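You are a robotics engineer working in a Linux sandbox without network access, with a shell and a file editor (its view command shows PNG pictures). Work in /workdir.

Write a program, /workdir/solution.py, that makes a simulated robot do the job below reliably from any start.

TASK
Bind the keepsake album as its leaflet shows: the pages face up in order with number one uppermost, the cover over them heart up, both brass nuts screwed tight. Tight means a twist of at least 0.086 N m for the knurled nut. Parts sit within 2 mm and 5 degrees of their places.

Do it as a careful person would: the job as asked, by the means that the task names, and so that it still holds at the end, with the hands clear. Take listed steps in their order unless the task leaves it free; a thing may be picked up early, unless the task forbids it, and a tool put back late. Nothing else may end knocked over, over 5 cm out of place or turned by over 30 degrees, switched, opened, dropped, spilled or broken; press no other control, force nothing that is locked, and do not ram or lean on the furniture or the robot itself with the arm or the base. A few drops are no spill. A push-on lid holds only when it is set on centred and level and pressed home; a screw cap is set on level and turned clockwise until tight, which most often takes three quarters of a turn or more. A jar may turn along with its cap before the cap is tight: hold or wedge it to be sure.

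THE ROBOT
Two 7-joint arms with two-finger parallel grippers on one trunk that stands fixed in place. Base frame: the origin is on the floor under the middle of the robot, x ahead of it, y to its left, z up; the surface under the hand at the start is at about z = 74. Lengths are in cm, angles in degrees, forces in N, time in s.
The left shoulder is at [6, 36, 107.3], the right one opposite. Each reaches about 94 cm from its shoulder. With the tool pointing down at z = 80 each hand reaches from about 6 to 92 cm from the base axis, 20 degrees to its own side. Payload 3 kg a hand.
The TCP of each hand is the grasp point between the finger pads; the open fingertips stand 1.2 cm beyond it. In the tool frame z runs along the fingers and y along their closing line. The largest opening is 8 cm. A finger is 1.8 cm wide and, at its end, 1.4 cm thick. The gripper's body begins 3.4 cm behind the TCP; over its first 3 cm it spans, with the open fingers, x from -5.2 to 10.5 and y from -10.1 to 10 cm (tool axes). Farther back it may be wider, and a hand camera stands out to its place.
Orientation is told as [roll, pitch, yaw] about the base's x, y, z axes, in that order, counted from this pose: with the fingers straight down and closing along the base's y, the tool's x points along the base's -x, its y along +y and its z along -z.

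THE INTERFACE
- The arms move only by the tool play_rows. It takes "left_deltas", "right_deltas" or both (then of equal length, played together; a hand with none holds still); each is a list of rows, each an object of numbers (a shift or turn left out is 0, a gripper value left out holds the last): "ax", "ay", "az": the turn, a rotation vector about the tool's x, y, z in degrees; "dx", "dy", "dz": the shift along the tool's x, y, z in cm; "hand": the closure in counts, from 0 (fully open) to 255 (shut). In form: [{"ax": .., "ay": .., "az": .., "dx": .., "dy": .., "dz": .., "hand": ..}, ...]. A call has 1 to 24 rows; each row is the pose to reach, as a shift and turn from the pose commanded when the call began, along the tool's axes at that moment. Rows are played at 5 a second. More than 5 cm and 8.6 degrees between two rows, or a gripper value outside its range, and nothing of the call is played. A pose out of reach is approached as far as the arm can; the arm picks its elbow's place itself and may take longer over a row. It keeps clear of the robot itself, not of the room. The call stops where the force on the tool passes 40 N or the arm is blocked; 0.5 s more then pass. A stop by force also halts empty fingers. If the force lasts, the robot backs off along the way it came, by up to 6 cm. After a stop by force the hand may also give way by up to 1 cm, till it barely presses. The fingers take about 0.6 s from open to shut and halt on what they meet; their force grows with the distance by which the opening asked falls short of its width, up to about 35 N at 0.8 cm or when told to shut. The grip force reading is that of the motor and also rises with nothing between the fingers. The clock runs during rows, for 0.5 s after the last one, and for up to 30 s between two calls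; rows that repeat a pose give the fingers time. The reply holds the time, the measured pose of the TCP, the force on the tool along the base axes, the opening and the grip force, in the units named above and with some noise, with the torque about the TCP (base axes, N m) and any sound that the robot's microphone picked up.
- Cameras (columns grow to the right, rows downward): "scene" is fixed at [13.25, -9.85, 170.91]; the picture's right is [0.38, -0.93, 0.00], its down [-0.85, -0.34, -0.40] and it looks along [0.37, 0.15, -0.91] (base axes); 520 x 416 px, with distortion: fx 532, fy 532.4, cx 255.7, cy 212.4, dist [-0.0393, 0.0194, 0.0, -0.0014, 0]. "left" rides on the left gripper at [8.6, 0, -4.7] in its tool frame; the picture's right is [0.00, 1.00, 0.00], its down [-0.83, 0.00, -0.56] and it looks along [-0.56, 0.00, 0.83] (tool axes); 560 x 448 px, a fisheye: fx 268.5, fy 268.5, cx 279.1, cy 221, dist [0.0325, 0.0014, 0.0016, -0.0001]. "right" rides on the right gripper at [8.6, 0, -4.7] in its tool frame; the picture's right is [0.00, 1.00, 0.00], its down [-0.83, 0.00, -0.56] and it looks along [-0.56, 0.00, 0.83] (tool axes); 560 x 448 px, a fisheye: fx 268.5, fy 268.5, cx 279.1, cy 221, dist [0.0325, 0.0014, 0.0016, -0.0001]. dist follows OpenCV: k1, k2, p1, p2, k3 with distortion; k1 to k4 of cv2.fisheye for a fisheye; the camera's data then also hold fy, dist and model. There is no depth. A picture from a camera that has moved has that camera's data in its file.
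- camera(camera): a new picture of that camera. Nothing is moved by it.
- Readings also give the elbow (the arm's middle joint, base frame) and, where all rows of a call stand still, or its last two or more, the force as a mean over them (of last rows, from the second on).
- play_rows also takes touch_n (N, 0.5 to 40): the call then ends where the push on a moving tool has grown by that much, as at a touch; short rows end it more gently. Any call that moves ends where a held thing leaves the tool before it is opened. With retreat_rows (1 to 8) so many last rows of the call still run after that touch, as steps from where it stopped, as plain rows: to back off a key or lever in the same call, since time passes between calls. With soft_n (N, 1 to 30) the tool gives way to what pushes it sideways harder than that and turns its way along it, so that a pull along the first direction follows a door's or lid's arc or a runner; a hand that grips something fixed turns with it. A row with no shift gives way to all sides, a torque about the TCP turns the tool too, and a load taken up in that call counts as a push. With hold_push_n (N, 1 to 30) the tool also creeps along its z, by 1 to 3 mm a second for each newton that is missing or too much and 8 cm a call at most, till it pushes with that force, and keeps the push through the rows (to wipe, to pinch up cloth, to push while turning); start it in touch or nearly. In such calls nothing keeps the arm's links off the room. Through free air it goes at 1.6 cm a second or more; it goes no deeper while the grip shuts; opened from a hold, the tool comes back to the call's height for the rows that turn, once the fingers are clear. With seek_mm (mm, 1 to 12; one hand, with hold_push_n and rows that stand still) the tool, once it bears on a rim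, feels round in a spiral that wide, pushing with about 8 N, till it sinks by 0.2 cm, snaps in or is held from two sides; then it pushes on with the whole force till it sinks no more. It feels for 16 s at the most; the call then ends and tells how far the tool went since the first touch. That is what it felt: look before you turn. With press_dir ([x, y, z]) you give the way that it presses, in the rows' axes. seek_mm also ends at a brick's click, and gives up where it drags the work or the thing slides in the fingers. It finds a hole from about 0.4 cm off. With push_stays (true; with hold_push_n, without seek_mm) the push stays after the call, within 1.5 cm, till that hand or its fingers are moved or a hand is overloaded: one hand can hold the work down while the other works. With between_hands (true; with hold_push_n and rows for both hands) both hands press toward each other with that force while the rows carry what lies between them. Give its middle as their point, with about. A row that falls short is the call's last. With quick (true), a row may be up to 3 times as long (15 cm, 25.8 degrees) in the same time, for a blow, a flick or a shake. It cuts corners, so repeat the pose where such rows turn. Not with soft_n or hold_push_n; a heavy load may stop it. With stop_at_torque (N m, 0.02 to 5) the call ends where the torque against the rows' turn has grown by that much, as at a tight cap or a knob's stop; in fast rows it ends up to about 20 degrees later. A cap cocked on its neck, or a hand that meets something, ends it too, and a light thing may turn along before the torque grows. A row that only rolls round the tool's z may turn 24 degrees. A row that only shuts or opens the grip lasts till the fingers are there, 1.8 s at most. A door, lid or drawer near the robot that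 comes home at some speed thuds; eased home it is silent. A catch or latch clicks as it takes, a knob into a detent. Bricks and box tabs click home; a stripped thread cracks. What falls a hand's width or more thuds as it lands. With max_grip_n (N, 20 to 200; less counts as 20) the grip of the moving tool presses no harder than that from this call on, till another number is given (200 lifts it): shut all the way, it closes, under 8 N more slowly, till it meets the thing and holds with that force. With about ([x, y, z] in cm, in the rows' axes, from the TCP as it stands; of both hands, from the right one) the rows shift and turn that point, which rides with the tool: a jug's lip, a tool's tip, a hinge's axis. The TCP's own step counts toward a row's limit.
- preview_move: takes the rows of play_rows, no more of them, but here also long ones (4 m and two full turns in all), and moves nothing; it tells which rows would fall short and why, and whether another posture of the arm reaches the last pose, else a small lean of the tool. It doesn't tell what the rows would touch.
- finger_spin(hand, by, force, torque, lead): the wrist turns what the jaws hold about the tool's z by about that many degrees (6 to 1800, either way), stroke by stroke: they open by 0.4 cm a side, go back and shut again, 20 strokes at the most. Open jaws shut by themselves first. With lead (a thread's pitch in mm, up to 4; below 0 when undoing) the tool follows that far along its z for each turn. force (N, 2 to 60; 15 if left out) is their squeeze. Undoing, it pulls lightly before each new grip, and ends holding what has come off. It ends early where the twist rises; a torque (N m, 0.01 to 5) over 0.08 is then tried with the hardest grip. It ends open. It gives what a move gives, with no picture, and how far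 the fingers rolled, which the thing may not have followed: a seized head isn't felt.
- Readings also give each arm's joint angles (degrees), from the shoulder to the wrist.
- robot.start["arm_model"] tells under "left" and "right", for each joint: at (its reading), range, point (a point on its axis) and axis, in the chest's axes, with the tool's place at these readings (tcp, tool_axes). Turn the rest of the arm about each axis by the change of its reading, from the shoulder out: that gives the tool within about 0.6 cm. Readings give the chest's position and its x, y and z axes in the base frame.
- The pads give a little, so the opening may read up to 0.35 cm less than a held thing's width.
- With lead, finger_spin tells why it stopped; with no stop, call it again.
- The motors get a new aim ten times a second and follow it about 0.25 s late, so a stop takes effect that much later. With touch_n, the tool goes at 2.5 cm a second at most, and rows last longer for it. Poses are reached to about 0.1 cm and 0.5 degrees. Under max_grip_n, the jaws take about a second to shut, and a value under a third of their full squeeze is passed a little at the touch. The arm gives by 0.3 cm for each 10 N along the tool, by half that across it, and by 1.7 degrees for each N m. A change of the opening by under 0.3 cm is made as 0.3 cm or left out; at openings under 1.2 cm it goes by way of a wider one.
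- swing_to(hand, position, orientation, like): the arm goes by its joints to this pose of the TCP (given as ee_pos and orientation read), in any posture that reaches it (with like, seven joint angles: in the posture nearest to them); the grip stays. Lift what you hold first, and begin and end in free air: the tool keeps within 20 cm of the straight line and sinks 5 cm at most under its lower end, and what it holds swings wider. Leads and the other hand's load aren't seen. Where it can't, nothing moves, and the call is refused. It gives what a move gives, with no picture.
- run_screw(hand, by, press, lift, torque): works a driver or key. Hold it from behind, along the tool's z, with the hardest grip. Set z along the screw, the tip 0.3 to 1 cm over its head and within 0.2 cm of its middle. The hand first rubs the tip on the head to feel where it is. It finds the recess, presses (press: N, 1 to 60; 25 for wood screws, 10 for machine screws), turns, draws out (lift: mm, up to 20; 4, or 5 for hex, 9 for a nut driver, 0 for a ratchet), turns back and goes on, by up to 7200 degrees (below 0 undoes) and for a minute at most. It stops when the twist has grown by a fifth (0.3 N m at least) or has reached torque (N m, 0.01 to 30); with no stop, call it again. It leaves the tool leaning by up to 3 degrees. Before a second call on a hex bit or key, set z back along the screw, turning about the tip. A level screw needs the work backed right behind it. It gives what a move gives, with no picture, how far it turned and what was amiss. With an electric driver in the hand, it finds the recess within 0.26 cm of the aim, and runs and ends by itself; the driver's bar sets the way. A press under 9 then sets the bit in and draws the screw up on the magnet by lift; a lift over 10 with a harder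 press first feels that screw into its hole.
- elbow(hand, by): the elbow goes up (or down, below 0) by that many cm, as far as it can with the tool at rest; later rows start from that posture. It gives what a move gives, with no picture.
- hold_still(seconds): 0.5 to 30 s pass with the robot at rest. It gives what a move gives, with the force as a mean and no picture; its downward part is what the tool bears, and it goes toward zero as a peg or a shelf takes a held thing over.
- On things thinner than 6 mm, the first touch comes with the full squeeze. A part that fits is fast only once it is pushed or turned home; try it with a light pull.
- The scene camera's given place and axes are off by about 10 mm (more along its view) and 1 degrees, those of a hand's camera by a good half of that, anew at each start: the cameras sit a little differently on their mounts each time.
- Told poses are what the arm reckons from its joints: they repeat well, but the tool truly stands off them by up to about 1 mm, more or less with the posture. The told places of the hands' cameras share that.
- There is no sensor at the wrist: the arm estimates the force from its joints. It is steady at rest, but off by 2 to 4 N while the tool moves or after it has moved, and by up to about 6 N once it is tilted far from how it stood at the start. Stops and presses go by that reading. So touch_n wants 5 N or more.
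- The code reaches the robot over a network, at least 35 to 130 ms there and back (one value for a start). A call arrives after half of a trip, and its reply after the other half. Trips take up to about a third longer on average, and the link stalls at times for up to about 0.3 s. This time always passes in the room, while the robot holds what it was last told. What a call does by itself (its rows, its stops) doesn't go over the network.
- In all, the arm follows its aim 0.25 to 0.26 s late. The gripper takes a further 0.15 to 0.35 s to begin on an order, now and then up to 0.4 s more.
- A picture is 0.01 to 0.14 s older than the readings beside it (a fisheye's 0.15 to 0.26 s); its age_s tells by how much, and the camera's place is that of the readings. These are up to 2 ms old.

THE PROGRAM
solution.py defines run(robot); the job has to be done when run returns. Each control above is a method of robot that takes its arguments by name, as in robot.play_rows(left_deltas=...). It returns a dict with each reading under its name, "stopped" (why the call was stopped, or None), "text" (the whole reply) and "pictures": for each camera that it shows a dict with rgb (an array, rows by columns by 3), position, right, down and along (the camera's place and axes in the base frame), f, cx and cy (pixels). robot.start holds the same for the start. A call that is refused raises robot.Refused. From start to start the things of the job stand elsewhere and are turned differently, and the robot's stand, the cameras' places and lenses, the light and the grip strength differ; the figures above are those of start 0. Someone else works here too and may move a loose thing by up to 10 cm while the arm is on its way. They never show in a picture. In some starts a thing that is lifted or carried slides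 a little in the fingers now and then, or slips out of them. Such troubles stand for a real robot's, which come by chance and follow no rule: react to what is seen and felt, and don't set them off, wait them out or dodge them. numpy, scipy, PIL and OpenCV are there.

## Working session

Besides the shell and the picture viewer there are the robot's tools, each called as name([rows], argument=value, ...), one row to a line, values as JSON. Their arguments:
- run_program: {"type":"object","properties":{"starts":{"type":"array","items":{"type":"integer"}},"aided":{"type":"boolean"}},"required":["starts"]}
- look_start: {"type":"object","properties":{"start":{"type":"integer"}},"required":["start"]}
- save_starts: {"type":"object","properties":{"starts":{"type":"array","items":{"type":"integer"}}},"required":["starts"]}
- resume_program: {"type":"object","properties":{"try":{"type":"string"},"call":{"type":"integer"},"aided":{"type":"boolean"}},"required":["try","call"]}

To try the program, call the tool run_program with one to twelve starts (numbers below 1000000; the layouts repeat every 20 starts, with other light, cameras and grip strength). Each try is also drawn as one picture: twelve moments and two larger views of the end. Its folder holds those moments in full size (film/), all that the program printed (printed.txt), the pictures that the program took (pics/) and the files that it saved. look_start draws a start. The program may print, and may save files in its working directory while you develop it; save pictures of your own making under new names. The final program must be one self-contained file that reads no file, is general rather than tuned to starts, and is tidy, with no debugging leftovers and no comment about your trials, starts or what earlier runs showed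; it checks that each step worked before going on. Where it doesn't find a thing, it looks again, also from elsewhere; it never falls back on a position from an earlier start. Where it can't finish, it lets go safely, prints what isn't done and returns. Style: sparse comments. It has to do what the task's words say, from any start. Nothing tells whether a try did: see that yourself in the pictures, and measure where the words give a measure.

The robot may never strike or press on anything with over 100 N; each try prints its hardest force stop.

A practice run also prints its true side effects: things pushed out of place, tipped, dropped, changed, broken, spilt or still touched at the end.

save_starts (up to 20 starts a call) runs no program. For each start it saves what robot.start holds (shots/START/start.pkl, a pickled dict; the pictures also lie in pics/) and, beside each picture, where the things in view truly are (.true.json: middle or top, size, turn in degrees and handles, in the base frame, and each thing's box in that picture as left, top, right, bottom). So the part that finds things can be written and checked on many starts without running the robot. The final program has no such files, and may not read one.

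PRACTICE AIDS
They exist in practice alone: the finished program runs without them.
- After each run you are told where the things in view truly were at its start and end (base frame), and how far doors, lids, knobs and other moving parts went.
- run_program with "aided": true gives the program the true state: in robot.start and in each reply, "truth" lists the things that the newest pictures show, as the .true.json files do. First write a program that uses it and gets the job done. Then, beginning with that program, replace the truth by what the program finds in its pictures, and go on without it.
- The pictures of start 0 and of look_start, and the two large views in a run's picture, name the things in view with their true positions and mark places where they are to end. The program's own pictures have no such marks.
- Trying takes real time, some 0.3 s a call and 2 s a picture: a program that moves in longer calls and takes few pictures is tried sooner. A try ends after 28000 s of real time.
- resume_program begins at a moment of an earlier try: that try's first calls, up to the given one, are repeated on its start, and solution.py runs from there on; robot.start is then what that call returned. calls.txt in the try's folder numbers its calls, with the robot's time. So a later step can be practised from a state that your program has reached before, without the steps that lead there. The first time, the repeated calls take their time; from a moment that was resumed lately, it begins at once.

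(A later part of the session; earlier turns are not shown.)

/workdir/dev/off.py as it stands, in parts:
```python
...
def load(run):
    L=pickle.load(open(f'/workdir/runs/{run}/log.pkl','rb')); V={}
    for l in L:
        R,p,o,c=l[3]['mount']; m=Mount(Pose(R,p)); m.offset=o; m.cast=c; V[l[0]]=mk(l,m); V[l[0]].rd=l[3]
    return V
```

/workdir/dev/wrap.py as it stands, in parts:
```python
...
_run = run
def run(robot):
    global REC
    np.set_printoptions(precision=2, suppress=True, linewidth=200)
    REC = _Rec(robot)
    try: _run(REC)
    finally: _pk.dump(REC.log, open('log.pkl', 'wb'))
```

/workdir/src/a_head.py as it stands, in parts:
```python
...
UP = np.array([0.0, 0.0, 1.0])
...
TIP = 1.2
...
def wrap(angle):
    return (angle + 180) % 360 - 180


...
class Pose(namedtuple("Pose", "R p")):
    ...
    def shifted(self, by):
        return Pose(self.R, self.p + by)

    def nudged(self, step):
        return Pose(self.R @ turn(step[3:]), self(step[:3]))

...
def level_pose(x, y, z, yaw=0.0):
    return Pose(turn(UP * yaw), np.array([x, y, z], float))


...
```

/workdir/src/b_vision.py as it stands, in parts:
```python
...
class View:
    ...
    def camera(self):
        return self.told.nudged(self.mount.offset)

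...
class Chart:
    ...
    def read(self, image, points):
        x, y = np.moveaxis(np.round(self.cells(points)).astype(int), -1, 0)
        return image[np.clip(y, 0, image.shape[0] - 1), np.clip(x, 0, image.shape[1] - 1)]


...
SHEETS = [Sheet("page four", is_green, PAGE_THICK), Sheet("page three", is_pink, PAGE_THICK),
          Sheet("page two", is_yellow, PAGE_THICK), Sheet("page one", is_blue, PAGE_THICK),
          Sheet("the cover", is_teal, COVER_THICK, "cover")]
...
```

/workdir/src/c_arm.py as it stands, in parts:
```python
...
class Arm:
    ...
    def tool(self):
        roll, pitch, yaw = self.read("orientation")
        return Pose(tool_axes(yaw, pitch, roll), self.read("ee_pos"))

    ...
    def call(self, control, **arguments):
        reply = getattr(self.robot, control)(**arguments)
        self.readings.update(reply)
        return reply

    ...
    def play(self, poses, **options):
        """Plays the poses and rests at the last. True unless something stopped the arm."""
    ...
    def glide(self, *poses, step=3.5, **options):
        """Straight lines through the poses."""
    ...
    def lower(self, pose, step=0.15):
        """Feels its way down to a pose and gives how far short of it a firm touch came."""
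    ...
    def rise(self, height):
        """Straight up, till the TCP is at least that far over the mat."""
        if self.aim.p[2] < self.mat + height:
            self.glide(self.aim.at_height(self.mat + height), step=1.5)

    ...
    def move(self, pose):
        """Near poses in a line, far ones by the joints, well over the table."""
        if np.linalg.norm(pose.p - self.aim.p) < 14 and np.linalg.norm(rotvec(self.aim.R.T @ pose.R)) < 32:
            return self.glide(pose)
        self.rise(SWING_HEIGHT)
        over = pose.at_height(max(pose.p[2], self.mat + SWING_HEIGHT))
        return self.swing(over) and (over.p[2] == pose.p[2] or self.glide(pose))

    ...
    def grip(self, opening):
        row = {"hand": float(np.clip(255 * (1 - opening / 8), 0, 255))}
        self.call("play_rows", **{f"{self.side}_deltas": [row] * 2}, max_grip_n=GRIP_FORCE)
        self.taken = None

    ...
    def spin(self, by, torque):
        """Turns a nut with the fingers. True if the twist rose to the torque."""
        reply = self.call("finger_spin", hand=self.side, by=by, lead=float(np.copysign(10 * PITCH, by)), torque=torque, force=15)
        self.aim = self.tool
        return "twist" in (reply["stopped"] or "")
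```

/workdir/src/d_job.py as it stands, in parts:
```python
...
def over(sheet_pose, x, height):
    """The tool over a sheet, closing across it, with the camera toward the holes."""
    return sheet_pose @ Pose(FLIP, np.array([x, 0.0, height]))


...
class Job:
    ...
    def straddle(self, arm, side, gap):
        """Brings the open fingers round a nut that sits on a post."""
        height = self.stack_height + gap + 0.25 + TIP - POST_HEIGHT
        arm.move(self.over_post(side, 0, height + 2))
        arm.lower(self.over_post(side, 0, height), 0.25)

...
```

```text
truly, at the start (base frame, cm): page four middle [67.7, -20.6, 76.1], turned -90.0 degrees; page three middle [57.7, 29.4, 76.1], turned -90.0 degrees; page two middle [67.7, 29.4, 76.1], turned -90.0 degrees; page one middle [57.7, -20.6, 76.1], turned -90.0 degrees; front cover middle [47.7, 29.4, 76.1], turned -90.0 degrees; knurled nut middle [50.0, 11.5, 75.5], turned -93.0 degrees; knurled nut middle [53.4, -2.6, 75.5], turned -18.0 degrees; back cover with posts middle [60.2, 4.4, 76.3], turned -90.0 degrees; keepsake album project board middle [56.2, 4.4, 74.9], turned -90.0 degrees; cardboard base middle [71.7, 55.0, 74.5], turned 81.0 degrees; keepsake album leaflet middle [88.9, 9.3, 87.3], turned -91.0 degrees
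truly, at the end (base frame, cm): page four middle [60.2, 4.4, 75.6], turned -90.0 degrees; page three middle [60.2, 4.4, 75.9], turned -90.0 degrees; page two middle [60.2, 4.4, 76.2], turned -90.0 degrees; page one middle [60.2, 4.4, 76.6], turned -90.0 degrees; front cover middle [60.2, 4.4, 76.9], turned -90.0 degrees; knurled nut middle [62.1, 10.2, 77.8], turned -23.0 degrees; knurled nut middle [58.3, 10.3, 77.8], turned 76.0 degrees
n_grasp -> [<[44.11 13.84 76.32] rf[  -0.    -0.  -179.9]> 3.20] 
  [255] measure_nut -> <[44.1  13.83 75.53] r[-0.  0. -0.]> 
  [255] closed_end -> [0. 0. 1.] 
  [255] plan_grasp -> [<[44.1  13.83 76.32] rf[  -0.    -0.  -179.9]> 3.20] 
  [258] lower -> 0.00 
 [259] pick_nut -> <[-0.01  0.    0.81] rf[  0.2   0.  180. ]> d nut[44.1, 13.7, 75.6] y-114.0 t0 d nut[58.3, 10.3, 77.8] y75.0 t0
 [259 t442] > start_nut [left <[-0.01  0.    0.81] rf[  0.2   0.  180. ]> -1]
     fit measure_posts Fit(<[60.17  4.5  75.5 ] r[-0.   0.  90.1]> 0.86)
  [266] measure_posts -> True 
    fit start_nut Fit(<[64.9  10.28 79.22] r[0.  0.6 0. ]> 0.97)
  [268] lower -> 0.00 
 [268] start_nut -> True d nut[62.1, 10.3, 78.2] y-114.0 t0 d nut[58.3, 10.3, 77.8] y76.0 t0
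 [268 t454] > screw [left -1]
  [268 t454] > spin [left 1080 0.12]
    ['fingers rolled: 1080.0', 'strokes: 7']
  [269] spin -> False d nut[62.0, 10.2, 77.9] y-114.0 t0 d nut[58.2, 10.2, 77.8] y76.0 t0
  [269 t515] > spin [left 1080 0.12]
  [270] STOP finger_spin the twist at the wrist rose to the torque asked for
    ['fingers rolled: 615.0', 'strokes: 6']
  [270] spin -> True d nut[62.1, 10.2, 77.8] y-20.0 t0 d nut[58.3, 10.2, 77.8] y76.0 t0
  [270 t570] > spin [left 40 0.16]
    ['fingers rolled: 40.0', 'strokes: 1']
  [271] spin -> False d nut[62.1, 10.2, 77.8] y-23.0 t0 d nut[58.3, 10.2, 77.8] y76.0 t0
     fit nut_gap Fit(<[62.15 10.29 77.71] r[ 2.2 -0.7 -0. ]> 0.78)
     fit nut_gap Fit(<[62.15 10.29 77.72] r[ 2.2 -0.5 -0. ]> 0.78)
  [281] nut_gap -> -0.12 d nut[62.1, 10.2, 77.8] y-23.0 t0 d nut[58.3, 10.2, 77.8] y76.0 t0
 [281] screw -> True d nut[62.1, 10.2, 77.8] y-23.0 t0 d nut[58.3, 10.2, 77.8] y76.0 t0
[281] fasten -> None d nut[62.1, 10.2, 77.8] y-23.0 t0 d nut[58.3, 10.2, 77.8] y76.0 t0
BEFORE  four[60.2, 4.4, 75.6] y-90.0 t0 three[60.1, 4.4, 75.9] y-90.0 t0 e two[60.2, 4.4, 76.2] y-90.0 t0 e one[60.1, 4.4, 76.6] y-91.0 t0 cover[60.1, 4.4, 76.9] y-91.0 t0 d nut[62.1, 10.2, 77.8] y-23.0 t0 d nut[58.3, 10.2, 77.8] y76.0 t0 posts[60.2, 4.4, 76.3] y-90.0 t0
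[281 t588] > square [left]
 [287] lower -> 0.00 
[290] square -> None d nut[62.1, 10.2, 77.8] y-23.0 t0 d nut[58.3, 10.3, 77.8] y76.0 t0
AFTER  four[60.2, 4.4, 75.6] y-90.0 t0 three[60.2, 4.4, 75.9] y-90.0 t0 e two[60.2, 4.4, 76.2] y-90.0 t0 e one[60.2, 4.4, 76.6] y-90.0 t0 cover[60.2, 4.4, 76.9] y-90.0 t0 d nut[62.1, 10.2, 77.8] y-23.0 t0 d nut[58.3, 10.3, 77.8] y76.0 t0 posts[60.2, 4.4, 76.3] y-90.0 t0
[293] put_back -> None 
[294] put_back -> None

start 4: the program ran to its end; ended at 185 s after 146 calls; force stops 0; side effects: none; picture: runs/009_start4/film.png
truly, at the start (base frame, cm): page four middle [57.7, -25.6, 76.1], turned -90.0 degrees; page three middle [47.7, 24.4, 76.1], turned -90.0 degrees; page two middle [57.7, 24.4, 76.1], turned -90.0 degrees; page one middle [47.7, -25.6, 76.1], turned -90.0 degrees; front cover middle [37.7, 24.4, 76.1], turned -90.0 degrees; knurled nut middle [35.0, -26.1, 75.5], turned 33.0 degrees; knurled nut middle [60.4, -15.3, 75.5], turned -40.0 degrees; keepsake album leaflet middle [78.7, 3.7, 87.3], turned -92.0 degrees; cardboard base middle [69.3, 50.0, 74.5], turned 94.0 degrees; back cover with posts middle [50.2, -0.6, 76.3], turned -90.0 degrees; keepsake album project board middle [46.2, -0.6, 74.9], turned -90.0 degrees
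truly, at the end (base frame, cm): page four middle [50.5, -4.3, 75.8], turned -90.0 degrees; page three middle [47.7, 24.4, 76.1], turned -90.0 degrees; page two middle [57.7, 24.4, 76.1], turned -90.0 degrees; page one middle [47.7, -25.6, 76.1], turned -90.0 degrees; front cover middle [37.7, 24.4, 76.1], turned -90.0 degrees; knurled nut middle [35.0, -26.1, 75.5], turned 33.0 degrees; knurled nut middle [60.4, -15.3, 75.5], turned -40.0 degrees
8] r[ 0. -0. 90.]> 0.19)
     fit measure_posts Fit(<[50.27 -0.2  75.88] r[ 0.  -0.  90.2]> 0.35)
     fit measure_posts Fit(<[50.23 -0.96 75.45] r[-0.  -0.  89.4]> 0.31)
     fit measure_posts Fit(<[50.24 -0.25 75.5 ] r[-0.  -0.  91.3]> 0.32)
     fit measure_posts Fit(<[50.57 -0.74 75.55] r[-0.  -0.  87.1]> 0.40)
  [90] measure_posts -> False 
 [90] thread_sheet -> False  four[50.2, -3.1, 78.7] y-90.0 t0
  [94] STOP play_rows stopped in row 10 (left hand): the force on the tool changed by as much as was asked; the commanded pose now lies on the row's line, as far along as t
  [95] STOP play_rows stopped in row 4 (left hand): the force on the tool changed by as much as was asked; the commanded pose now lies on the row's line, as far along as th
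  [95] lower -> 0.33 
 [96] put_back -> None 
 [96 t123] > find_album [left]
  [101 t130] > look_for [the back cover]
  [119] look_for -> None posts[50.5, -0.6, 76.5] y-90.0 t4
  [123 t157] > look_for [the back cover]
  [141] look_for -> None posts[50.5, -0.6, 76.5] y-90.0 t4
Traceback (most recent call last):
  File "solution.py", line 1384, in _d
    try: _do(s)
         ~~~^^^
  File "solution.py", line 1315, in do
    self.bind(sheet)
    ~~~~~~~~~^^^^^^^
  File "solution.py", line 1357, in g
    try: r = f(*a, **k)
             ~^^^^^^^^^
  File "solution.py", line 1035, in bind
    self.find_album(arm)
    ~~~~~~~~~~~~~~~^^^^^
  File "solution.py", line 1357, in g
    try: r = f(*a, **k)
             ~^^^^^^^^^
  File "solution.py", line 911, in find_album
    raise Trouble("the posts could not be found")
<run_path>.Trouble: the posts could not be found
Traceback (most recent call last):
  File "solution.py", line 1384, in _d
    try: _do(s)
         ~~~^^^
  File "solution.py", line 1315, in do
    self.bind(sheet)
    ~~~~~~~~~^^^^^^^
  File "solution.py", line 1357, in g
    try: r = f(*a, **k)
             ~^^^^^^^^^
  File "solution.py", line 1035, in bind
    self.find_album(arm)
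    ~~~~~~~~~~~~~~~^^^^^
  File "solution.py", line 1357, in g
    try: r = f(*a, **k)
             ~^^^^^^^^^
  File "solution.py", line 911, in find_album
    raise Trouble("the posts could not be found")
<run_path>.Trouble: the posts could not be found

Stopped: the posts could not be found. Not done: page four is not on the posts; page three is not on the posts; page two is not on the posts; page one is not on the posts; the cover is not on the posts; 2 of the nuts not tight.
[145] put_back -> None 
[146] put_back -> None

start 2: the program ran to its end; ended at 615 s after 280 calls; force stops 0; side effects: none; picture: runs/009_start2/film.png
truly, at the start (base frame, cm): page four middle [57.7, -20.6, 76.1], turned -90.0 degrees; page three middle [47.7, 29.4, 76.1], turned -90.0 degrees; page two middle [57.7, 29.4, 76.1], turned -90.0 degrees; page one middle [47.7, -20.6, 76.1], turned -90.0 degrees; front cover middle [37.7, 29.4, 76.1], turned -90.0 degrees; knurled nut middle [60.3, 4.6, 75.5], turned -167.0 degrees; knurled nut middle [44.0, 9.4, 75.5], turned 101.0 degrees; back cover with posts middle [50.2, 4.4, 76.3], turned -90.0 degrees; keepsake album project board middle [46.2, 4.4, 74.9], turned -90.0 degrees; keepsake album leaflet middle [77.3, 10.7, 87.3], turned -91.0 degrees; cardboard base middle [55.9, 54.9, 74.5], turned 102.0 degrees
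truly, at the end (base frame, cm): page four middle [50.2, 4.5, 75.6], turned -89.0 degrees; page three middle [50.2, 4.4, 75.9], turned -89.0 degrees; page two middle [50.2, 4.4, 76.2], turned -89.0 degrees; page one middle [50.2, 4.4, 76.6], turned -90.0 degrees; front cover middle [50.2, 4.4, 76.9], turned -90.0 degrees; knurled nut middle [48.3, 10.2, 77.8], turned -71.0 degrees; knurled nut middle [52.1, 10.3, 77.8], turned -164.0 degrees
43.98  9.42 76.35] rf[  -0.    -0.  -179.9]> 3.20] 
  [241] measure_nut -> <[43.98  9.43 75.58] r[ 0.1  0.  -0. ]> 
  [241] closed_end -> [ 0. -0.  1.] 
  [241] plan_grasp -> [<[43.98  9.43 76.35] rf[  -0.    -0.  -179.9]> 3.20] 
  [244] lower -> 0.00 
 [245] pick_nut -> <[ 0.02 -0.    0.82] rf[  0.   0. 180.]> d nut[48.3, 10.2, 77.8] y-72.0 t0 d nut[44.0, 9.4, 75.6] y101.0 t0
 [245 t436] > start_nut [left <[ 0.02 -0.    0.82] rf[  0.   0. 180.]> -1]
     fit measure_posts Fit(<[50.3   4.42 75.37] r[ 0.   0.  90.1]> 0.93)
  [252] measure_posts -> True 
    fit start_nut Fit(<[55.01 10.36 79.19] r[0.1 0.3 0.1]> 0.94)
  [254] lower -> 0.00 
 [254] start_nut -> True d nut[48.3, 10.2, 77.8] y-72.0 t0 d nut[52.1, 10.2, 78.2] y101.0 t0
 [254 t447] > screw [left -1]
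  [254 t447] > spin [left 1080 0.12]
    ['fingers rolled: 1080.0', 'strokes: 7']
  [255] spin -> False d nut[48.3, 10.2, 77.8] y-71.0 t0 d nut[52.1, 10.2, 77.9] y104.0 t0
  [255 t508] > spin [left 1080 0.12]
  [256] STOP finger_spin the twist at the wrist rose to the torque asked for
    ['fingers rolled: 645.0', 'strokes: 7']
  [256] spin -> True d nut[48.2, 10.2, 77.8] y-71.0 t0 d nut[52.0, 10.3, 77.8] y-163.0 t0
  [256 t571] > spin [left 40 0.16]
    ['fingers rolled: 40.0', 'strokes: 1']
  [257] spin -> False d nut[48.4, 10.3, 77.8] y-72.0 t0 d nut[52.2, 10.2, 77.8] y-164.0 t0
     fit nut_gap Fit(<[52.11 10.25 77.84] r[ 0.2 -0.1 -0. ]> 0.81)
     fit nut_gap Fit(<[52.11 10.25 77.84] r[ 0.2  0.  -0. ]> 0.81)
  [267] nut_gap -> 0.13 d nut[48.4, 10.3, 77.8] y-72.0 t0 d nut[52.2, 10.2, 77.8] y-164.0 t0
 [267] screw -> True d nut[48.4, 10.3, 77.8] y-72.0 t0 d nut[52.2, 10.2, 77.8] y-164.0 t0
[267] fasten -> None d nut[48.4, 10.3, 77.8] y-72.0 t0 d nut[52.2, 10.2, 77.8] y-164.0 t0
BEFORE  four[50.3, 4.5, 75.6] y-89.0 t0 three[50.4, 4.4, 75.9] y-89.0 t0 e two[50.3, 4.4, 76.2] y-89.0 t0 e one[50.4, 4.4, 76.6] y-89.0 t0 cover[50.4, 4.4, 76.9] y-89.0 t0 d nut[48.4, 10.3, 77.8] y-72.0 t0 d nut[52.2, 10.2, 77.8] y-164.0 t0 posts[50.2, 4.4, 76.3] y-90.0 t0
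[267 t591] > square [left]
 [273] lower -> 0.00 
[276] square -> None d nut[48.3, 10.2, 77.8] y-71.0 t0 d nut[52.1, 10.3, 77.8] y-164.0 t0
AFTER  four[50.2, 4.5, 75.6] y-89.0 t0 three[50.2, 4.4, 75.9] y-89.0 t0 e two[50.2, 4.4, 76.2] y-89.0 t0 e one[50.2, 4.4, 76.6] y-90.0 t0 cover[50.2, 4.4, 76.9] y-90.0 t0 d nut[48.3, 10.2, 77.8] y-71.0 t0 d nut[52.1, 10.3, 77.8] y-164.0 t0 posts[50.2, 4.4, 76.3] y-90.0 t0
[279] put_back -> None 
[280] put_back -> None
```

```bash
cd /workdir && cut -c1-200 runs/009_start4/printed.txt | head -90
```

```text
[8 t11] > find_album [right]
 [9 t16] > calibrate [right]
  [30] calibrate -> Fit(<[ 47.8  -25.59  76.27] r[-0.1 -0.  89.8]> 0.97) 
 [30] calibrate -> None 
   fit find_album Fit(<[50.24 -0.53 75.46] r[  0.1  -0.1 -90.1]> 0.80)
   fit find_album Fit(<[50.2  -0.45 75.35] r[  0.    0.  -90.1]> 0.23)
   fit find_album Fit(<[50.26 -0.56 75.47] r[-0.  -0.  89.9]> 0.92)
[38] find_album -> None d nut[35.0, -26.1, 75.5] y33.0 t0 d nut[60.4, -15.3, 75.5] y-40.0 t0
[38 t46] > bind [page four]
 [46] locate_sheet -> V  four[57.7, -25.6, 76.1] y-90.0 t0
 [46] is_seated -> False  four[57.7, -25.6, 76.1] y-90.0 t0
  [48] lower -> 0.00 
 [49] pick_sheet -> <[ 0.01 -0.    0.64] rf[0. 0. 0.]>  four[57.7, -25.6, 76.1] y-90.0 t1
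  [51] STOP play_rows stopped in row 11 (right hand): the held thing left the tool; the commanded pose is now the measured one
 [51] thread_sheet -> False  four[50.5, -4.2, 75.6] y-90.0 t0
 [53 t68] > calibrate [left]
  [74] calibrate -> Fit(<[47.68 24.3  76.33] r[-0.2 -0.2 89.8]> 0.89) 
 [74] calibrate -> None 
 [82] locate_sheet -> V  four[50.5, -4.2, 75.6] y-90.0 t0
 [82] is_seated -> False  four[50.5, -4.2, 75.6] y-90.0 t0
  [84] lower -> 0.00 
 [85] pick_sheet -> <[-0.98  0.    0.56] rf[0. 0. 0.]>  four[50.3, -4.3, 75.6] y-90.0 t0
     fit held_sheet Fit(<[50.18 -3.19 78.91] r[-0.4 -0.5 89.3]> 0.97)
  [90] held_sheet -> <[-0.96 -0.08  0.62] rf[-0.6  0.   0.4]>  four[50.2, -3.1, 78.7] y-90.0 t0
     fit measure_posts Fit(<[50.28 -0.29 75.88] r[ 0. -0. 90.]> 0.19)
     fit measure_posts Fit(<[50.27 -0.2  75.88] r[ 0.  -0.  90.2]> 0.35)
     fit measure_posts Fit(<[50.23 -0.96 75.45] r[-0.  -0.  89.4]> 0.31)
     fit measure_posts Fit(<[50.24 -0.25 75.5 ] r[-0.  -0.  91.3]> 0.32)
     fit measure_posts Fit(<[50.57 -0.74 75.55] r[-0.  -0.  87.1]> 0.40)
  [90] measure_posts -> False 
 [90] thread_sheet -> False  four[50.2, -3.1, 78.7] y-90.0 t0
  [94] STOP play_rows stopped in row 10 (left hand): the force on the tool changed by as much as was asked; the commanded pose now lies on the row's line, as far along as t
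  [95] STOP play_rows stopped in row 4 (left hand): the force on the tool changed by as much as was asked; the commanded pose now lies on the row's line, as far along as th
  [95] lower -> 0.33 
 [96] put_back -> None 
 [96 t123] > find_album [left]
  [101 t130] > look_for [the back cover]
  [119] look_for -> None posts[50.5, -0.6, 76.5] y-90.0 t4
  [123 t157] > look_for [the back cover]
  [141] look_for -> None posts[50.5, -0.6, 76.5] y-90.0 t4
Traceback (most recent call last):
  File "solution.py", line 1384, in _d
    try: _do(s)
         ~~~^^^
  File "solution.py", line 1315, in do
    self.bind(sheet)
    ~~~~~~~~~^^^^^^^
  File "solution.py", line 1357, in g
    try: r = f(*a, **k)
             ~^^^^^^^^^
  File "solution.py", line 1035, in bind
    self.find_album(arm)
    ~~~~~~~~~~~~~~~^^^^^
  File "solution.py", line 1357, in g
    try: r = f(*a, **k)
             ~^^^^^^^^^
  File "solution.py", line 911, in find_album
    raise Trouble("the posts could not be found")
<run_path>.Trouble: the posts could not be found
Traceback (most recent call last):
  File "solution.py", line 1384, in _d
    try: _do(s)
         ~~~^^^
  File "solution.py", line 1315, in do
    self.bind(sheet)
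    ~~~~~~~~~^^^^^^^
  File "solution.py", line 1357, in g
    try: r = f(*a, **k)
             ~^^^^^^^^^
  File "solution.py", line 1035, in bind
    self.find_album(arm)
    ~~~~~~~~~~~~~~~^^^^^
  File "solution.py", line 1357, in g
    try: r = f(*a, **k)
             ~^^^^^^^^^
  File "solution.py", line 911, in find_album
    raise Trouble("the posts could not be found")
<run_path>.Trouble: the posts could not be found

Stopped: the posts could not be found. Not done: page four is not on the posts; page three is not on the posts; page two is not on the posts; page one is not on the posts; the cover is not on the post
[145] put_back -> None 
[146] put_back -> None 
```

View /workdir/runs/009_start4/film.png

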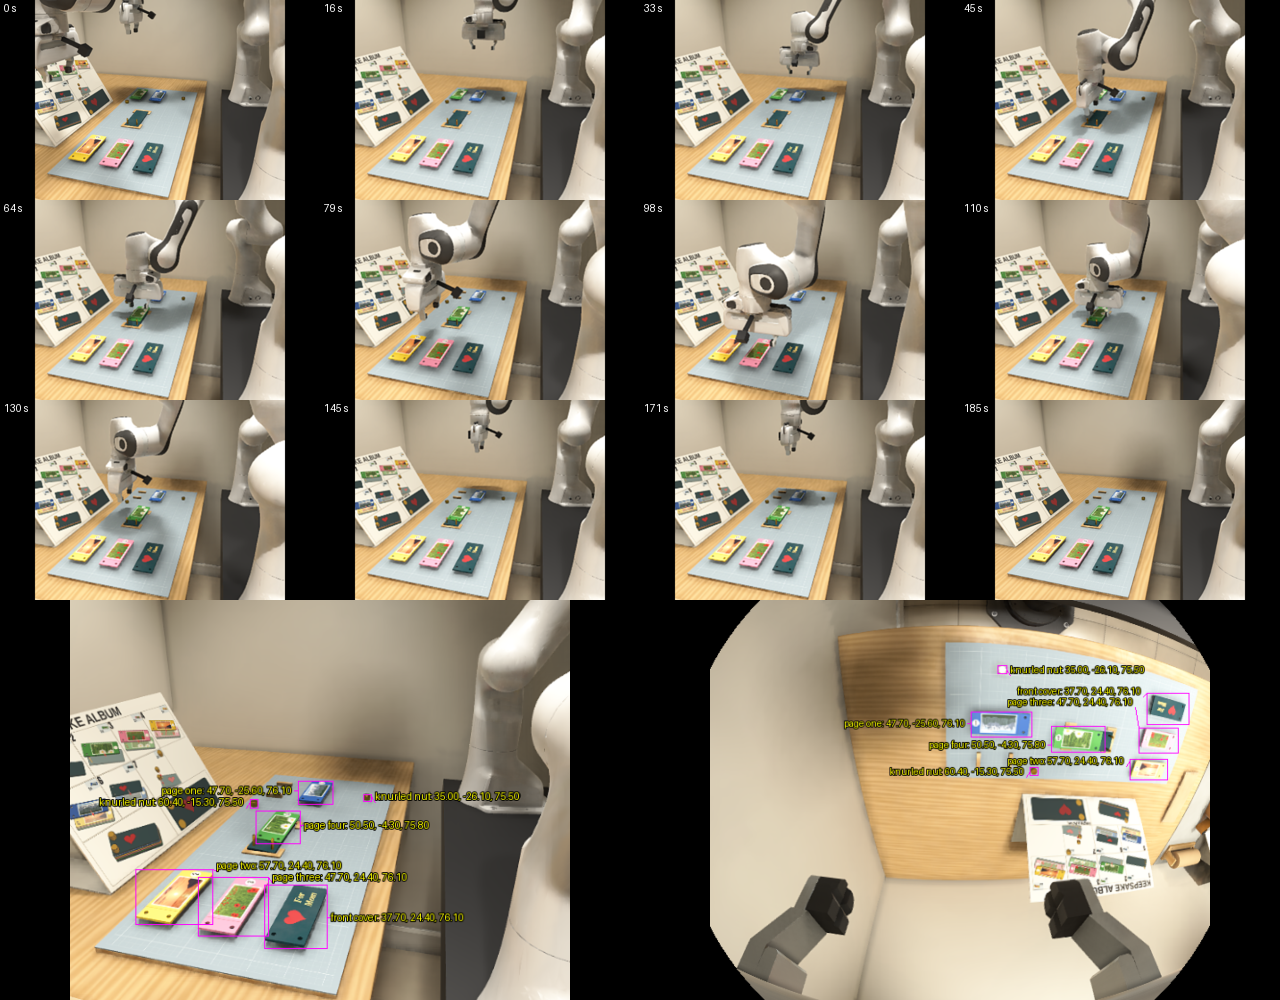

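```bash
cd /workdir && for d in runs/009_start*; do echo "== $d"; grep -n -E "left the tool|REFUSED|SHORT|SOUND|look_for \[|> stage_nut|passed its limit|blocked|measure_nut -> None|pick_nut -> None|pick_sheet -> None|locate_sheet -> None|start_nut -> False|measure_posts -> False|thread_sheet -> False|screw -> False|next_spot -> None" $d/printed.txt | cut -c1-150; done
```

```text
== runs/009_start1
== runs/009_start11
147: [246 t447] > stage_nut [left <[0.52 0.   1.11] r[ 0.  20.1  0. ]>]
161: [269 t482] > stage_nut [left <[ 0.02 -0.    0.48] r[ 0. 94.  0.]>]
== runs/009_start12
205: [335 t520] > stage_nut [right <[ 0.01 -0.    0.82] rf[   0.2   -0.  -180. ]>]
== runs/009_start14
34: [91] locate_sheet -> None three[47.7, 14.4, 76.1] y-90.0 t0
35: [91 t120] > look_for [page three]
123: [217 t287] > stage_nut [right <[ 0.01 -0.    0.79] rf[   0.2   -0.  -180. ]>]
== runs/009_start16
108: [208 t284] > stage_nut [right <[-0.01 -0.    0.79] rf[   0.   -0. -180.]>]
== runs/009_start17
110: [207 t272] > stage_nut [left <[-0.52  0.    0.52] r[ 0.  88.5  0. ]>]
159: [267 t472] > stage_nut [left <[-0.49  0.    0.78] rf[   0.   -0. -180.]>]
== runs/009_start18
136:  [239] measure_nut -> None 
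137: [239] pick_nut -> None d nut[44.1, 13.7, 75.5] y-114.0 t0 d nut[58.3, 10.3, 77.8] y75.0 t0
== runs/009_start2
== runs/009_start3
142: [231] pick_nut -> None d nut[53.3, 0.3, 77.8] y83.0 t0 d nut[36.1, -36.0, 75.5] y135.0 t0
143: [260] next_spot -> None 
149: [275] pick_nut -> None d nut[53.3, 0.3, 77.8] y83.0 t0 d nut[36.1, -36.0, 75.5] y135.0 t0
150: [303] next_spot -> None 
156: [318] pick_nut -> None d nut[53.3, 0.3, 77.8] y83.0 t0 d nut[36.1, -36.0, 75.5] y135.0 t0
157: [346] next_spot -> None 
== runs/009_start4
14:  [51] STOP play_rows stopped in row 11 (right hand): the held thing left the tool; the commanded pose is now the measured one
15: [51] thread_sheet -> False  four[50.5, -4.2, 75.6] y-90.0 t0
30:  [90] measure_posts -> False 
31: [90] thread_sheet -> False  four[50.2, -3.1, 78.7] y-90.0 t0
37:  [101 t130] > look_for [the back cover]
39:  [123 t157] > look_for [the back cover]
== runs/009_start6
38:  [98] STOP play_rows stopped in row 9 (left hand): the held thing left the tool; the commanded pose is now the measured one
39: [98] thread_sheet -> False three[49.3, 3.1, 77.1] y-90.0 t17
152: [264 t472] > stage_nut [left <[-0.26 -0.    0.47] r[ 0.  91.9  0. ]>]
== runs/009_start7
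115:  [208] measure_nut -> None 
116: [208] pick_nut -> None d nut[56.8, -20.4, 75.5] y74.0 t0 d nut[29.5, -23.1, 75.5] y162.0 t0
127: [224 t282] > stage_nut [left <[-0.01  0.    1.08] r[ 0.  19.9  0. ]>]
141: [247 t319] > stage_nut [left <[-0.01 -0.    0.53] r[ 0.  89.6  0. ]>]
191: [315 t532] > stage_nut [right <[-0.01 -0.    0.77] rf[   0.   -0. -180.]>]
```

```bash
cd /workdir && sed -n 136,168p runs/009_start3/printed.txt | cut -c1-170; echo; sed -n 30,42p runs/009_start14/printed.txt | cut -c1-170; echo; sed -n 36,62p runs/009_start6/printed.txt | cut -c1-170; echo; sed -n 112,146p runs/009_start7/printed.txt | cut -c1-190
```

```text
  [230] nut_gap -> -0.00 d nut[53.3, 0.3, 77.8] y83.0 t0 d nut[36.1, -36.0, 75.5] y135.0 t0
 [230] screw -> True d nut[53.3, 0.3, 77.8] y83.0 t0 d nut[36.1, -36.0, 75.5] y135.0 t0
[230] fasten -> None d nut[53.3, 0.3, 77.8] y83.0 t0 d nut[36.1, -36.0, 75.5] y135.0 t0
[230 t413] > fasten [-1]
 [230] next_spot -> [ 36.23 -36.1   75.69] 
 [230 t413] > pick_nut [left [ 36.23 -36.1   75.69]]
 [231] pick_nut -> None d nut[53.3, 0.3, 77.8] y83.0 t0 d nut[36.1, -36.0, 75.5] y135.0 t0
 [260] next_spot -> None 
    fit nut_gap Fit(<[56.94  0.28 77.73] r[ 0.1 -0.1  0. ]> 0.14)
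    fit nut_gap Fit(<[56.98  0.25 77.95] r[ 0.  -0.1  0. ]> 0.10)
 [269] nut_gap -> None d nut[53.3, 0.3, 77.8] y83.0 t0 d nut[36.1, -36.0, 75.5] y135.0 t0
 [274] next_spot -> [ 36.22 -36.04  75.69] 
 [274 t469] > pick_nut [left [ 36.22 -36.04  75.69]]
 [275] pick_nut -> None d nut[53.3, 0.3, 77.8] y83.0 t0 d nut[36.1, -36.0, 75.5] y135.0 t0
 [303] next_spot -> None 
    fit nut_gap Fit(<[57.01  0.42 77.69] r[ 0.2 -0.1  0. ]> 0.10)
    fit nut_gap Fit(<[57.01  0.36 78.  ] r[ 0.2 -0.1  0. ]> 0.06)
 [312] nut_gap -> None d nut[53.3, 0.3, 77.8] y83.0 t0 d nut[36.1, -36.0, 75.5] y135.0 t0
 [317] next_spot -> [ 36.22 -36.09  75.69] 
 [317 t524] > pick_nut [left [ 36.22 -36.09  75.69]]
 [318] pick_nut -> None d nut[53.3, 0.3, 77.8] y83.0 t0 d nut[36.1, -36.0, 75.5] y135.0 t0
 [346] next_spot -> None 
    fit nut_gap Fit(<[56.92  0.51 77.87] r[-0.  -0.2 -0. ]> 0.14)
    fit nut_gap Fit(<[57.03  0.5  78.03] r[ 0.  0. -0.]> 0.13)
 [355] nut_gap -> None d nut[53.3, 0.3, 77.8] y83.0 t0 d nut[36.1, -36.0, 75.5] y135.0 t0
 [360] next_spot -> [ 36.24 -36.04  75.69] 
 [360 t579] > pick_nut [left [ 36.24 -36.04  75.69]]
  [365] measure_nut -> <[ 36.16 -36.01  75.58] r[-0. -0.  0.]> 
  [365] closed_end -> [-0.  0.  1.] 
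  [365] plan_grasp -> [<[ 36.16 -36.01  76.41] rf[  0.    0.  179.9]> 3.20] 
  [368] measure_nut -> <[ 36.16 -36.    75.62] r[ 0. -0.  0.]> 
  [368] closed_end -> [-0. -0.  1.] 
  [368] plan_grasp -> [<[ 36.16 -36.    76.41] rf[  0.    0.  179.9]> 3.20] 

[63 t80] > bind [page three]
 [65 t84] > calibrate [left]
  [86] calibrate -> Fit(<[57.7  14.41 76.25] r[-0.1 -0.5 90. ]> 0.68) 
 [86] calibrate -> None 
 [91] locate_sheet -> None three[47.7, 14.4, 76.1] y-90.0 t0
 [91 t120] > look_for [page three]
 [95] look_for -> None three[47.7, 14.4, 76.1] y-90.0 t0
 [102] locate_sheet -> V three[47.7, 14.4, 76.1] y-90.0 t0
 [102] is_seated -> False three[47.7, 14.4, 76.1] y-90.0 t0
  [104] lower -> 0.00 
 [105] pick_sheet -> <[-0.02 -0.    0.6 ] rf[0. 0. 0.]> three[47.7, 14.4, 76.1] y-90.0 t1
     fit held_sheet Fit(<[ 50.17 -13.2   78.71] r[ 0.7  0.4 89.9]> 0.83)
  [110] held_sheet -> <[-0.04  0.    0.64] rf[ 0.8  0.4 -0. ]> three[50.2, -13.2, 78.5] y-90.0 t1

  [95] lower -> 0.00 
 [96] pick_sheet -> <[-0.02 -0.    0.63] rf[0. 0. 0.]> three[47.7, 19.4, 76.1] y-90.0 t0
  [98] STOP play_rows stopped in row 9 (left hand): the held thing left the tool; the commanded pose is now the measured one
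 [98] thread_sheet -> False three[49.3, 3.1, 77.1] y-90.0 t17
 [111] locate_sheet -> V three[49.3, 3.1, 77.1] y-90.0 t17
 [111] is_seated -> False three[49.3, 3.1, 77.1] y-90.0 t17
  [113] lower -> 0.00 
 [114] pick_sheet -> <[-2.   -0.    0.65] rf[0. 0. 0.]> three[49.3, 3.1, 77.1] y-90.0 t17
     fit held_sheet Fit(<[50.14 -8.16 78.73] r[ 0.1  0.  90. ]> 0.89)
  [119] held_sheet -> <[-1.94  0.02  0.65] rf[ 0.4 -0.1 -0.1]> three[50.2, -8.2, 78.5] y-90.0 t0
     fit measure_posts Fit(<[50.18 -5.61 75.39] r[ 0.   0.  89.8]> 0.86)
  [119] measure_posts -> True 
  [121] lower -> 0.00 
     fit held_sheet Fit(<[50.2  -5.61 77.5 ] r[ 0.2  0.  90. ]> 0.88)
  [123] held_sheet -> <[-1.94  0.02  0.65] rf[ 0.4 -0.1 -0.1]> three[50.2, -5.6, 77.3] y-90.0 t0
  [124] lower -> 0.00 
 [125] thread_sheet -> True three[50.2, -5.6, 75.9] y-90.0 t0
   fit bind Fit(<[50.2  -5.63 76.09] r[ 0.4  0.3 90. ]> 1.00)
 [128] is_seated -> True three[50.2, -5.6, 75.9] y-90.0 t0
[128] bind -> None three[50.2, -5.6, 75.9] y-90.0 t0
[128 t176] > bind [page two]
 [136] locate_sheet -> V e two[57.7, 19.4, 76.1] y-90.0 t0
 [136] is_seated -> False e two[57.7, 19.4, 76.1] y-90.0 t0
  [138] lower -> 0.00 
 [139] pick_sheet -> <[-0.03 -0.    0.61] rf[0. 0. 0.]> e two[57.7, 19.4, 76.1] y-90.0 t0
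     fit held_sheet Fit(<[50.11 -8.19 78.79] r[-0.2  0.3 89.7]> 0.90)
  [144] held_sheet -> <[0.   0.01 0.65] rf[ 0.1 -0.2  0. ]> e two[50.1, -8.2, 78.6] y-90.0 t0

[195 t247] > fasten [1]
 [200] next_spot -> [ 55.65 -10.92  75.62] 
 [200 t254] > pick_nut [left [ 55.65 -10.92  75.62]]
  [208] measure_nut -> None 
 [208] pick_nut -> None d nut[56.8, -20.4, 75.5] y74.0 t0 d nut[29.5, -23.1, 75.5] y162.0 t0
 [208] next_spot -> [ 29.51 -23.18  75.62] 
 [208 t264] > pick_nut [left [ 29.51 -23.18  75.62]]
  [217] measure_nut -> <[ 29.53 -23.11  75.5 ] r[ 0.  0. -0.]> 
  [217] closed_end -> [-0.  0. -1.] 
  [217] plan_grasp -> [<[ 29.17 -23.11  76.58] rf[  31.2    0.  -177.2]> 3.20] 
  [220] measure_nut -> <[ 29.53 -23.1   75.52] r[ 0.  0. -0.]> 
  [220] closed_end -> [-0.  0. -1.] 
  [220] plan_grasp -> [<[ 29.16 -23.1   76.58] rf[  31.2    0.  -177.2]> 3.20] 
  [223] lower -> 0.00 
 [224] pick_nut -> <[-0.01  0.    1.08] r[ 0.  19.9  0. ]> d nut[56.8, -20.4, 75.5] y74.0 t0 d nut[29.5, -23.1, 75.6] y162.0 t0
 [224 t282] > stage_nut [left <[-0.01  0.    1.08] r[ 0.  19.9  0. ]>]
  [228] lower -> 0.00 
  [229] put_back -> None 
 [230] stage_nut -> None d nut[56.8, -20.4, 75.5] y74.0 t0 d nut[37.5, -4.9, 75.8] y4.0 t85
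 [230] next_spot -> [36.75 -4.81 75.98] 
 [230 t293] > pick_nut [left [36.75 -4.81 75.98]]
  [238] measure_nut -> <[37.52 -4.88 75.7 ] r[-71.   67.3  71.9]> 
  [238] closed_end -> [ 0.05 -1.   -0.01] 
  [238] plan_grasp -> [<[37.52 -4.88 76.34] rf[  0.    0.  -86.9]> 3.20] 
  [243] measure_nut -> <[37.49 -4.88 75.71] r[-71.1  67.5  71.8]> 
  [243] closed_end -> [ 0.05 -1.   -0.01] 
  [243] plan_grasp -> [<[37.49 -4.88 76.34] rf[  0.   0. -87.]> 3.20] 
  [246] lower -> 0.00 
 [247] pick_nut -> <[-0.01 -0.    0.53] r[ 0.  89.6  0. ]> d nut[56.8, -20.4, 75.5] y74.0 t0 d nut[37.5, -4.9, 75.8] y3.0 t86
 [247 t319] > stage_nut [left <[-0.01 -0.    0.53] r[ 0.  89.6  0. ]>]
  [253] STOP play_rows stopped in row 7 (left hand): the force on the tool changed by as much as was asked; the commanded pose now lies on the row's line, as far along as th
  [254] lower -> 0.00 
  [255] put_back -> None 
 [256] stage_nut -> None d nut[56.8, -20.4, 75.5] y74.0 t0 d nut[36.8, -5.7, 75.5] y-160.0 t0
 [256] next_spot -> [36.75 -5.25 76.1 ] 
```

```bash
cd /workdir && python3 - <<'EOF'
p='/workdir/dev/wrap.py'; s=open(p).read()
s=s.replace("""    try: _run(REC)
    finally: _pk.dump(REC.log, open('log.pkl', 'wb'))""","""    import sys, io, re
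    real, sys.stdout = sys.stdout, io.StringIO()
    try: _run(REC)
    finally:
        text, sys.stdout = sys.stdout.getvalue(), real
        open('trace.txt', 'w').write(text)
        _pk.dump(REC.log, open('log.pkl', 'wb'))
        keys = 'left the tool|REFUSED|SHORT|SOUND|> look_for|> stage_nut|> reseat|passed its limit|blocked|_(nut|sheet|posts|spot) -> (None|False)|screw -> False|Stopped|Error|could not|slip'
        for l in [l for l in text.split('\\n') if re.search(keys, l) and 'stage_nut -> ' not in l][:14]: print(re.sub(' +', ' ', l).replace('play_rows stopped in row', '')[:64])""")
open(p,'w').write(s)
EOF
cat > dev/resume_head.py <<'EOF'
import pickle,sys
n=int(sys.argv[1])
s=pickle.load(open(f'/workdir/shots/{n}/start.pkl','rb'))
import numpy as np
def lit(x):
    if isinstance(x,dict): return {k:lit(v) for k,v in x.items()}
    if isinstance(x,np.ndarray): return x.tolist()
    return x
pics={k:{a:lit(b) for a,b in v.items() if a in('position','right','down','along')} for k,v in s['pictures'].items()}
rd={k:lit(v) for k,v in s.items() if k not in('pictures','text','truth')}
print('START0 =',repr({**rd,'pictures':pics}))
EOF
cat > dev/e2.py <<'EOF'

def run(robot):
    class R: pass
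    r = R(); r.start = START0; r.Refused = robot.Refused
    for n in ('play_rows','hold_still','camera','swing_to','finger_spin'): setattr(r, n, getattr(robot, n))
    rd = dict(START0); a = Arm(r, 'left', rd)
    rd.update(robot.hold_still(seconds=0.5)); a.aim = a.tool
    def st(tag):
        o = robot.camera(camera='left')
        print(tag, 'p', a.tool.p.round(2), 'w', a.opening, 'gf', rd['left_grip_force'], 'F', rd['left_ft_force'], ' '.join('%s%s/%s' % (t['name'][-3:], t['centre'][:2], t['yaw']) for t in o['truth'] if 'page' in t['name'] or 'cover' in t['name']))
    album = level_pose(50.24, 4.38, 75.5, 89.8); top = album.shifted(UP * 1.68)
    a.grip(7.4); a.move(over(top, -3, TIP + 2.5)); st('above')
    a.glide(over(top, -3, TIP + 0.4), step=1.5); a.lower(over(album, -3, TIP - 0.25), 0.3); st('down')
    a.grip(0); st('shut')
    a.call('hold_still', seconds=2); st('wait')
    a.grip(7.4); st('open')
    a.grip(0); st('shut')
    a.grip(7.4); st('open')
    a.call('play_rows', left_deltas=[{'hand': 255}] * 6, max_grip_n=200); st('hard')
    a.grip(7.4); st('open')
    a.glide(over(album, -3, TIP + 0.05)); a.grip(0); st('shut above back')
    a.grip(7.4); st('open')
    a.glide(over(album, -3, TIP - 0.35)); a.grip(0); st('shut deep')
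    a.grip(7.4); st('open')
    a.rise(9)
EOF
(cat src/a_head.py src/b_vision.py src/c_arm.py src/d_job.py; python3 dev/resume_head.py 17; cat dev/e2.py) > solution.py; python3 -m py_compile solution.py; sed -n 308,314p runs/009_start17/calls.txt
```

```text
308 646.8 s play_rows
309 647.9 s hold_still
310 648.0 s camera
311 649.7 s play_rows
312 650.9 s play_rows
313 653.6 s swing_to
314 654.6 s play_rows
```

resume_program(try="009_start17", call=310, aided=true)

```text
start 17: the program ran to its end; ended at 693 s after 34 calls; force stops 0; side effects: none; picture: runs/010_start17/film.png
truly, at the start (base frame, cm): page four middle [57.7, -20.6, 76.1], turned -90.0 degrees; page three middle [47.7, 29.4, 76.1], turned -90.0 degrees; page two middle [57.7, 29.4, 76.1], turned -90.0 degrees; page one middle [47.7, -20.6, 76.1], turned -90.0 degrees; front cover middle [37.7, 29.4, 76.1], turned -90.0 degrees; knurled nut middle [28.3, -23.9, 74.9], turned 93.0 degrees; knurled nut middle [28.3, -13.7, 74.6], turned 105.0 degrees; keepsake album leaflet middle [76.8, -3.3, 87.3], turned -96.0 degrees; back cover with posts middle [50.2, 4.4, 76.3], turned -90.0 degrees; keepsake album project board middle [46.2, 4.4, 74.9], turned -90.0 degrees; cardboard base middle [54.2, 54.3, 74.5], turned 101.0 degrees
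truly, at the end (base frame, cm): page four middle [50.2, 4.4, 75.6], turned -90.0 degrees; page three middle [50.3, 4.4, 75.9], turned -90.0 degrees; page two middle [50.3, 4.5, 76.2], turned -90.0 degrees; page one middle [50.3, 4.5, 76.6], turned -90.0 degrees; front cover middle [50.3, 4.4, 76.9], turned -90.0 degrees; knurled nut middle [48.4, 10.2, 77.8], turned 67.0 degrees; knurled nut middle [52.2, 10.2, 77.8], turned -160.0 degrees; back cover with posts middle [50.3, 4.4, 76.3], turned -90.0 degrees; keepsake album project board middle [46.2, 4.4, 74.9], turned -90.0 degrees; keepsake album leaflet middle [76.8, -3.3, 87.3], turned -96.0 degrees
above p [50.24  1.43 80.89] w 7.42 gf 0.1 F [-0.2, 1.8, 1.1] our[50.1, 4.4]/-91.0 ree[50.0, 4.4]/-91.0 two[50.0, 4.4]/-92.0 one[50.0, 4.4]/-92.0 ver[50.0, 4.4]/-92.0 sts[50.2, 4.4]/-90.0
down p [50.25  1.37 76.43] w 7.42 gf 0.0 F [2.0, 1.5, 2.5] our[50.1, 4.4]/-91.0 ree[50.0, 4.4]/-91.0 two[50.0, 4.4]/-92.0 one[50.0, 4.4]/-92.0 ver[50.0, 4.4]/-92.0 sts[50.2, 4.4]/-90.0
shut p [50.13  1.33 76.45] w 5.8 gf 16.9 F [-3.5, 0.7, 0.6] our[50.1, 4.4]/-90.0 ree[50.1, 4.4]/-91.0 two[50.1, 4.4]/-91.0 one[50.1, 4.4]/-91.0 ver[50.1, 4.4]/-91.0 sts[50.3, 4.4]/-90.0
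wait p [50.14  1.33 76.43] w 5.76 gf 16.5 F [-1.8, 2.4, 0.5] our[50.1, 4.4]/-90.0 ree[50.1, 4.4]/-91.0 two[50.1, 4.4]/-91.0 one[50.1, 4.4]/-91.0 ver[50.1, 4.4]/-91.0 sts[50.3, 4.4]/-90.0
open p [50.23  1.34 76.45] w 7.38 gf 0.1 F [0.2, 0.6, 0.4] our[50.1, 4.4]/-91.0 ree[50.1, 4.4]/-91.0 two[50.1, 4.4]/-91.0 one[50.0, 4.4]/-92.0 ver[50.1, 4.4]/-92.0 sts[50.2, 4.4]/-90.0
shut p [50.14  1.35 76.44] w 5.72 gf 17.2 F [-3.0, 1.7, 0.4] our[50.2, 4.4]/-90.0 ree[50.1, 4.4]/-91.0 two[50.2, 4.5]/-91.0 one[50.1, 4.4]/-91.0 ver[50.2, 4.4]/-91.0 sts[50.3, 4.4]/-90.0
open p [50.25  1.37 76.45] w 7.42 gf 0.1 F [0.6, 0.8, 0.1] our[50.1, 4.4]/-91.0 ree[50.1, 4.4]/-91.0 two[50.1, 4.4]/-91.0 one[50.1, 4.4]/-91.0 ver[50.1, 4.4]/-91.0 sts[50.2, 4.4]/-90.0
hard p [50.18  1.34 76.46] w 5.58 gf 30.5 F [-0.8, 1.4, 0.7] our[50.2, 4.4]/-90.0 ree[50.2, 4.4]/-90.0 two[50.2, 4.5]/-90.0 one[50.2, 4.4]/-90.0 ver[50.2, 4.4]/-90.0 sts[50.2, 4.4]/-90.0
open p [50.25  1.32 76.46] w 7.38 gf 0.0 F [-0.3, 1.5, 1.6] our[50.2, 4.4]/-90.0 ree[50.2, 4.4]/-90.0 two[50.3, 4.5]/-90.0 one[50.2, 4.5]/-90.0 ver[50.3, 4.4]/-90.0 sts[50.3, 4.5]/-90.0
shut above back p [50.22  1.35 76.77] w 5.58 gf 18.5 F [1.3, 1.2, 0.2] our[50.2, 4.4]/-90.0 ree[50.2, 4.4]/-90.0 two[50.2, 4.5]/-90.0 one[50.2, 4.5]/-90.0 ver[50.3, 4.4]/-90.0 sts[50.3, 4.4]/-90.0
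open p [50.22  1.35 76.77] w 7.38 gf 0.0 F [0.7, 1.2, 0.3] our[50.2, 4.4]/-90.0 ree[50.2, 4.4]/-90.0 two[50.2, 4.5]/-90.0 one[50.2, 4.5]/-90.0 ver[50.3, 4.4]/-90.0 sts[50.2, 4.4]/-90.0
shut deep p [50.23  1.34 76.38] w 5.58 gf 18.1 F [0.5, 2.3, 0.4] our[50.2, 4.4]/-90.0 ree[50.2, 4.4]/-90.0 two[50.2, 4.5]/-90.0 one[50.2, 4.5]/-90.0 ver[50.3, 4.4]/-90.0 sts[50.3, 4.4]/-90.0
open p [50.23  1.34 76.38] w 7.38 gf 0.0 F [0.6, 2.3, 0.3] our[50.2, 4.4]/-90.0 ree[50.3, 4.4]/-90.0 two[50.3, 4.5]/-90.0 one[50.3, 4.5]/-90.0 ver[50.3, 4.4]/-90.0 sts[50.3, 4.4]/-90.0
```

```bash
cd /workdir && cat > dev/e2.py <<'EOF'

def run(robot):
    class R: pass
    r = R(); r.start = START0; r.Refused = robot.Refused
    for n in ('play_rows','hold_still','camera','swing_to','finger_spin'): setattr(r, n, getattr(robot, n))
    job = Job(r); a = job.left; rd = a.readings
    rd.update(robot.hold_still(seconds=0.5)); a.aim = a.tool
    job.album = album = level_pose(50.24, 4.38, 75.45, 89.8); top = album.shifted(UP * 1.68); job.stack = list(SHEETS)
    def st(tag):
        o = robot.camera(camera='left')
        print(tag, 'w', a.opening, [l for l in rd['text'].split('\n') if l.startswith(('fingers r', 'strokes'))], bool(rd['stopped']), 'nuts', [t['yaw'] for t in sorted(o['truth'], key=lambda t: t['centre'][0]) if 'nut' in t['name']], 'sheets', [t['yaw'] for t in o['truth'] if 'page' in t['name'] or 'cover' in t['name']])
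    def test(side, tqs):
        a.grip(3.2); a.rise(5); job.straddle(a, side, 0)
        for tq in tqs:
            a.spin(40, tq); st('side %d tq %.3f' % (side, tq))
    st('start')
    test(1, (0.05, 0.079, 0.1, 0.12, 0.16))
    test(-1, (0.05, 0.079, 0.1, 0.12, 0.16))
    a.rise(6); a.grip(7.4); a.move(over(top, -3, TIP + 2.5))
    a.glide(over(top, -3, TIP + 0.4), step=1.5); a.lower(over(album, -3, TIP - 0.25), 0.3); st('down')
    a.call('play_rows', left_deltas=[{'hand': 255}] * 6, max_grip_n=200); st('hard')
    a.grip(7.4); a.rise(6)
    test(1, (0.079, 0.12, 0.16))
    test(-1, (0.079, 0.12, 0.16))
    # torque curve by hand
    for side in (1, -1):
        a.grip(3.2); a.rise(5); job.straddle(a, side, 0)
        a.call('play_rows', left_deltas=[{'hand': 255}] * 6, max_grip_n=200)
        base = a.aim; out = []
        for ang in (0, 2, 4, 6, 9, 12, 16, 22, 30):
            a.play([base.nudged([0, 0, 0, 0, 0, ang])] * 3); out.append((ang, rd['left_wrist_torque'][2]))
        print(out); st('curve'); a.grip(3.2)
    a.rise(9)
EOF
(cat src/a_head.py src/b_vision.py src/c_arm.py src/d_job.py; python3 dev/resume_head.py 17; cat dev/e2.py) > solution.py; python3 -m py_compile solution.py
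```

```text
(no output)
```

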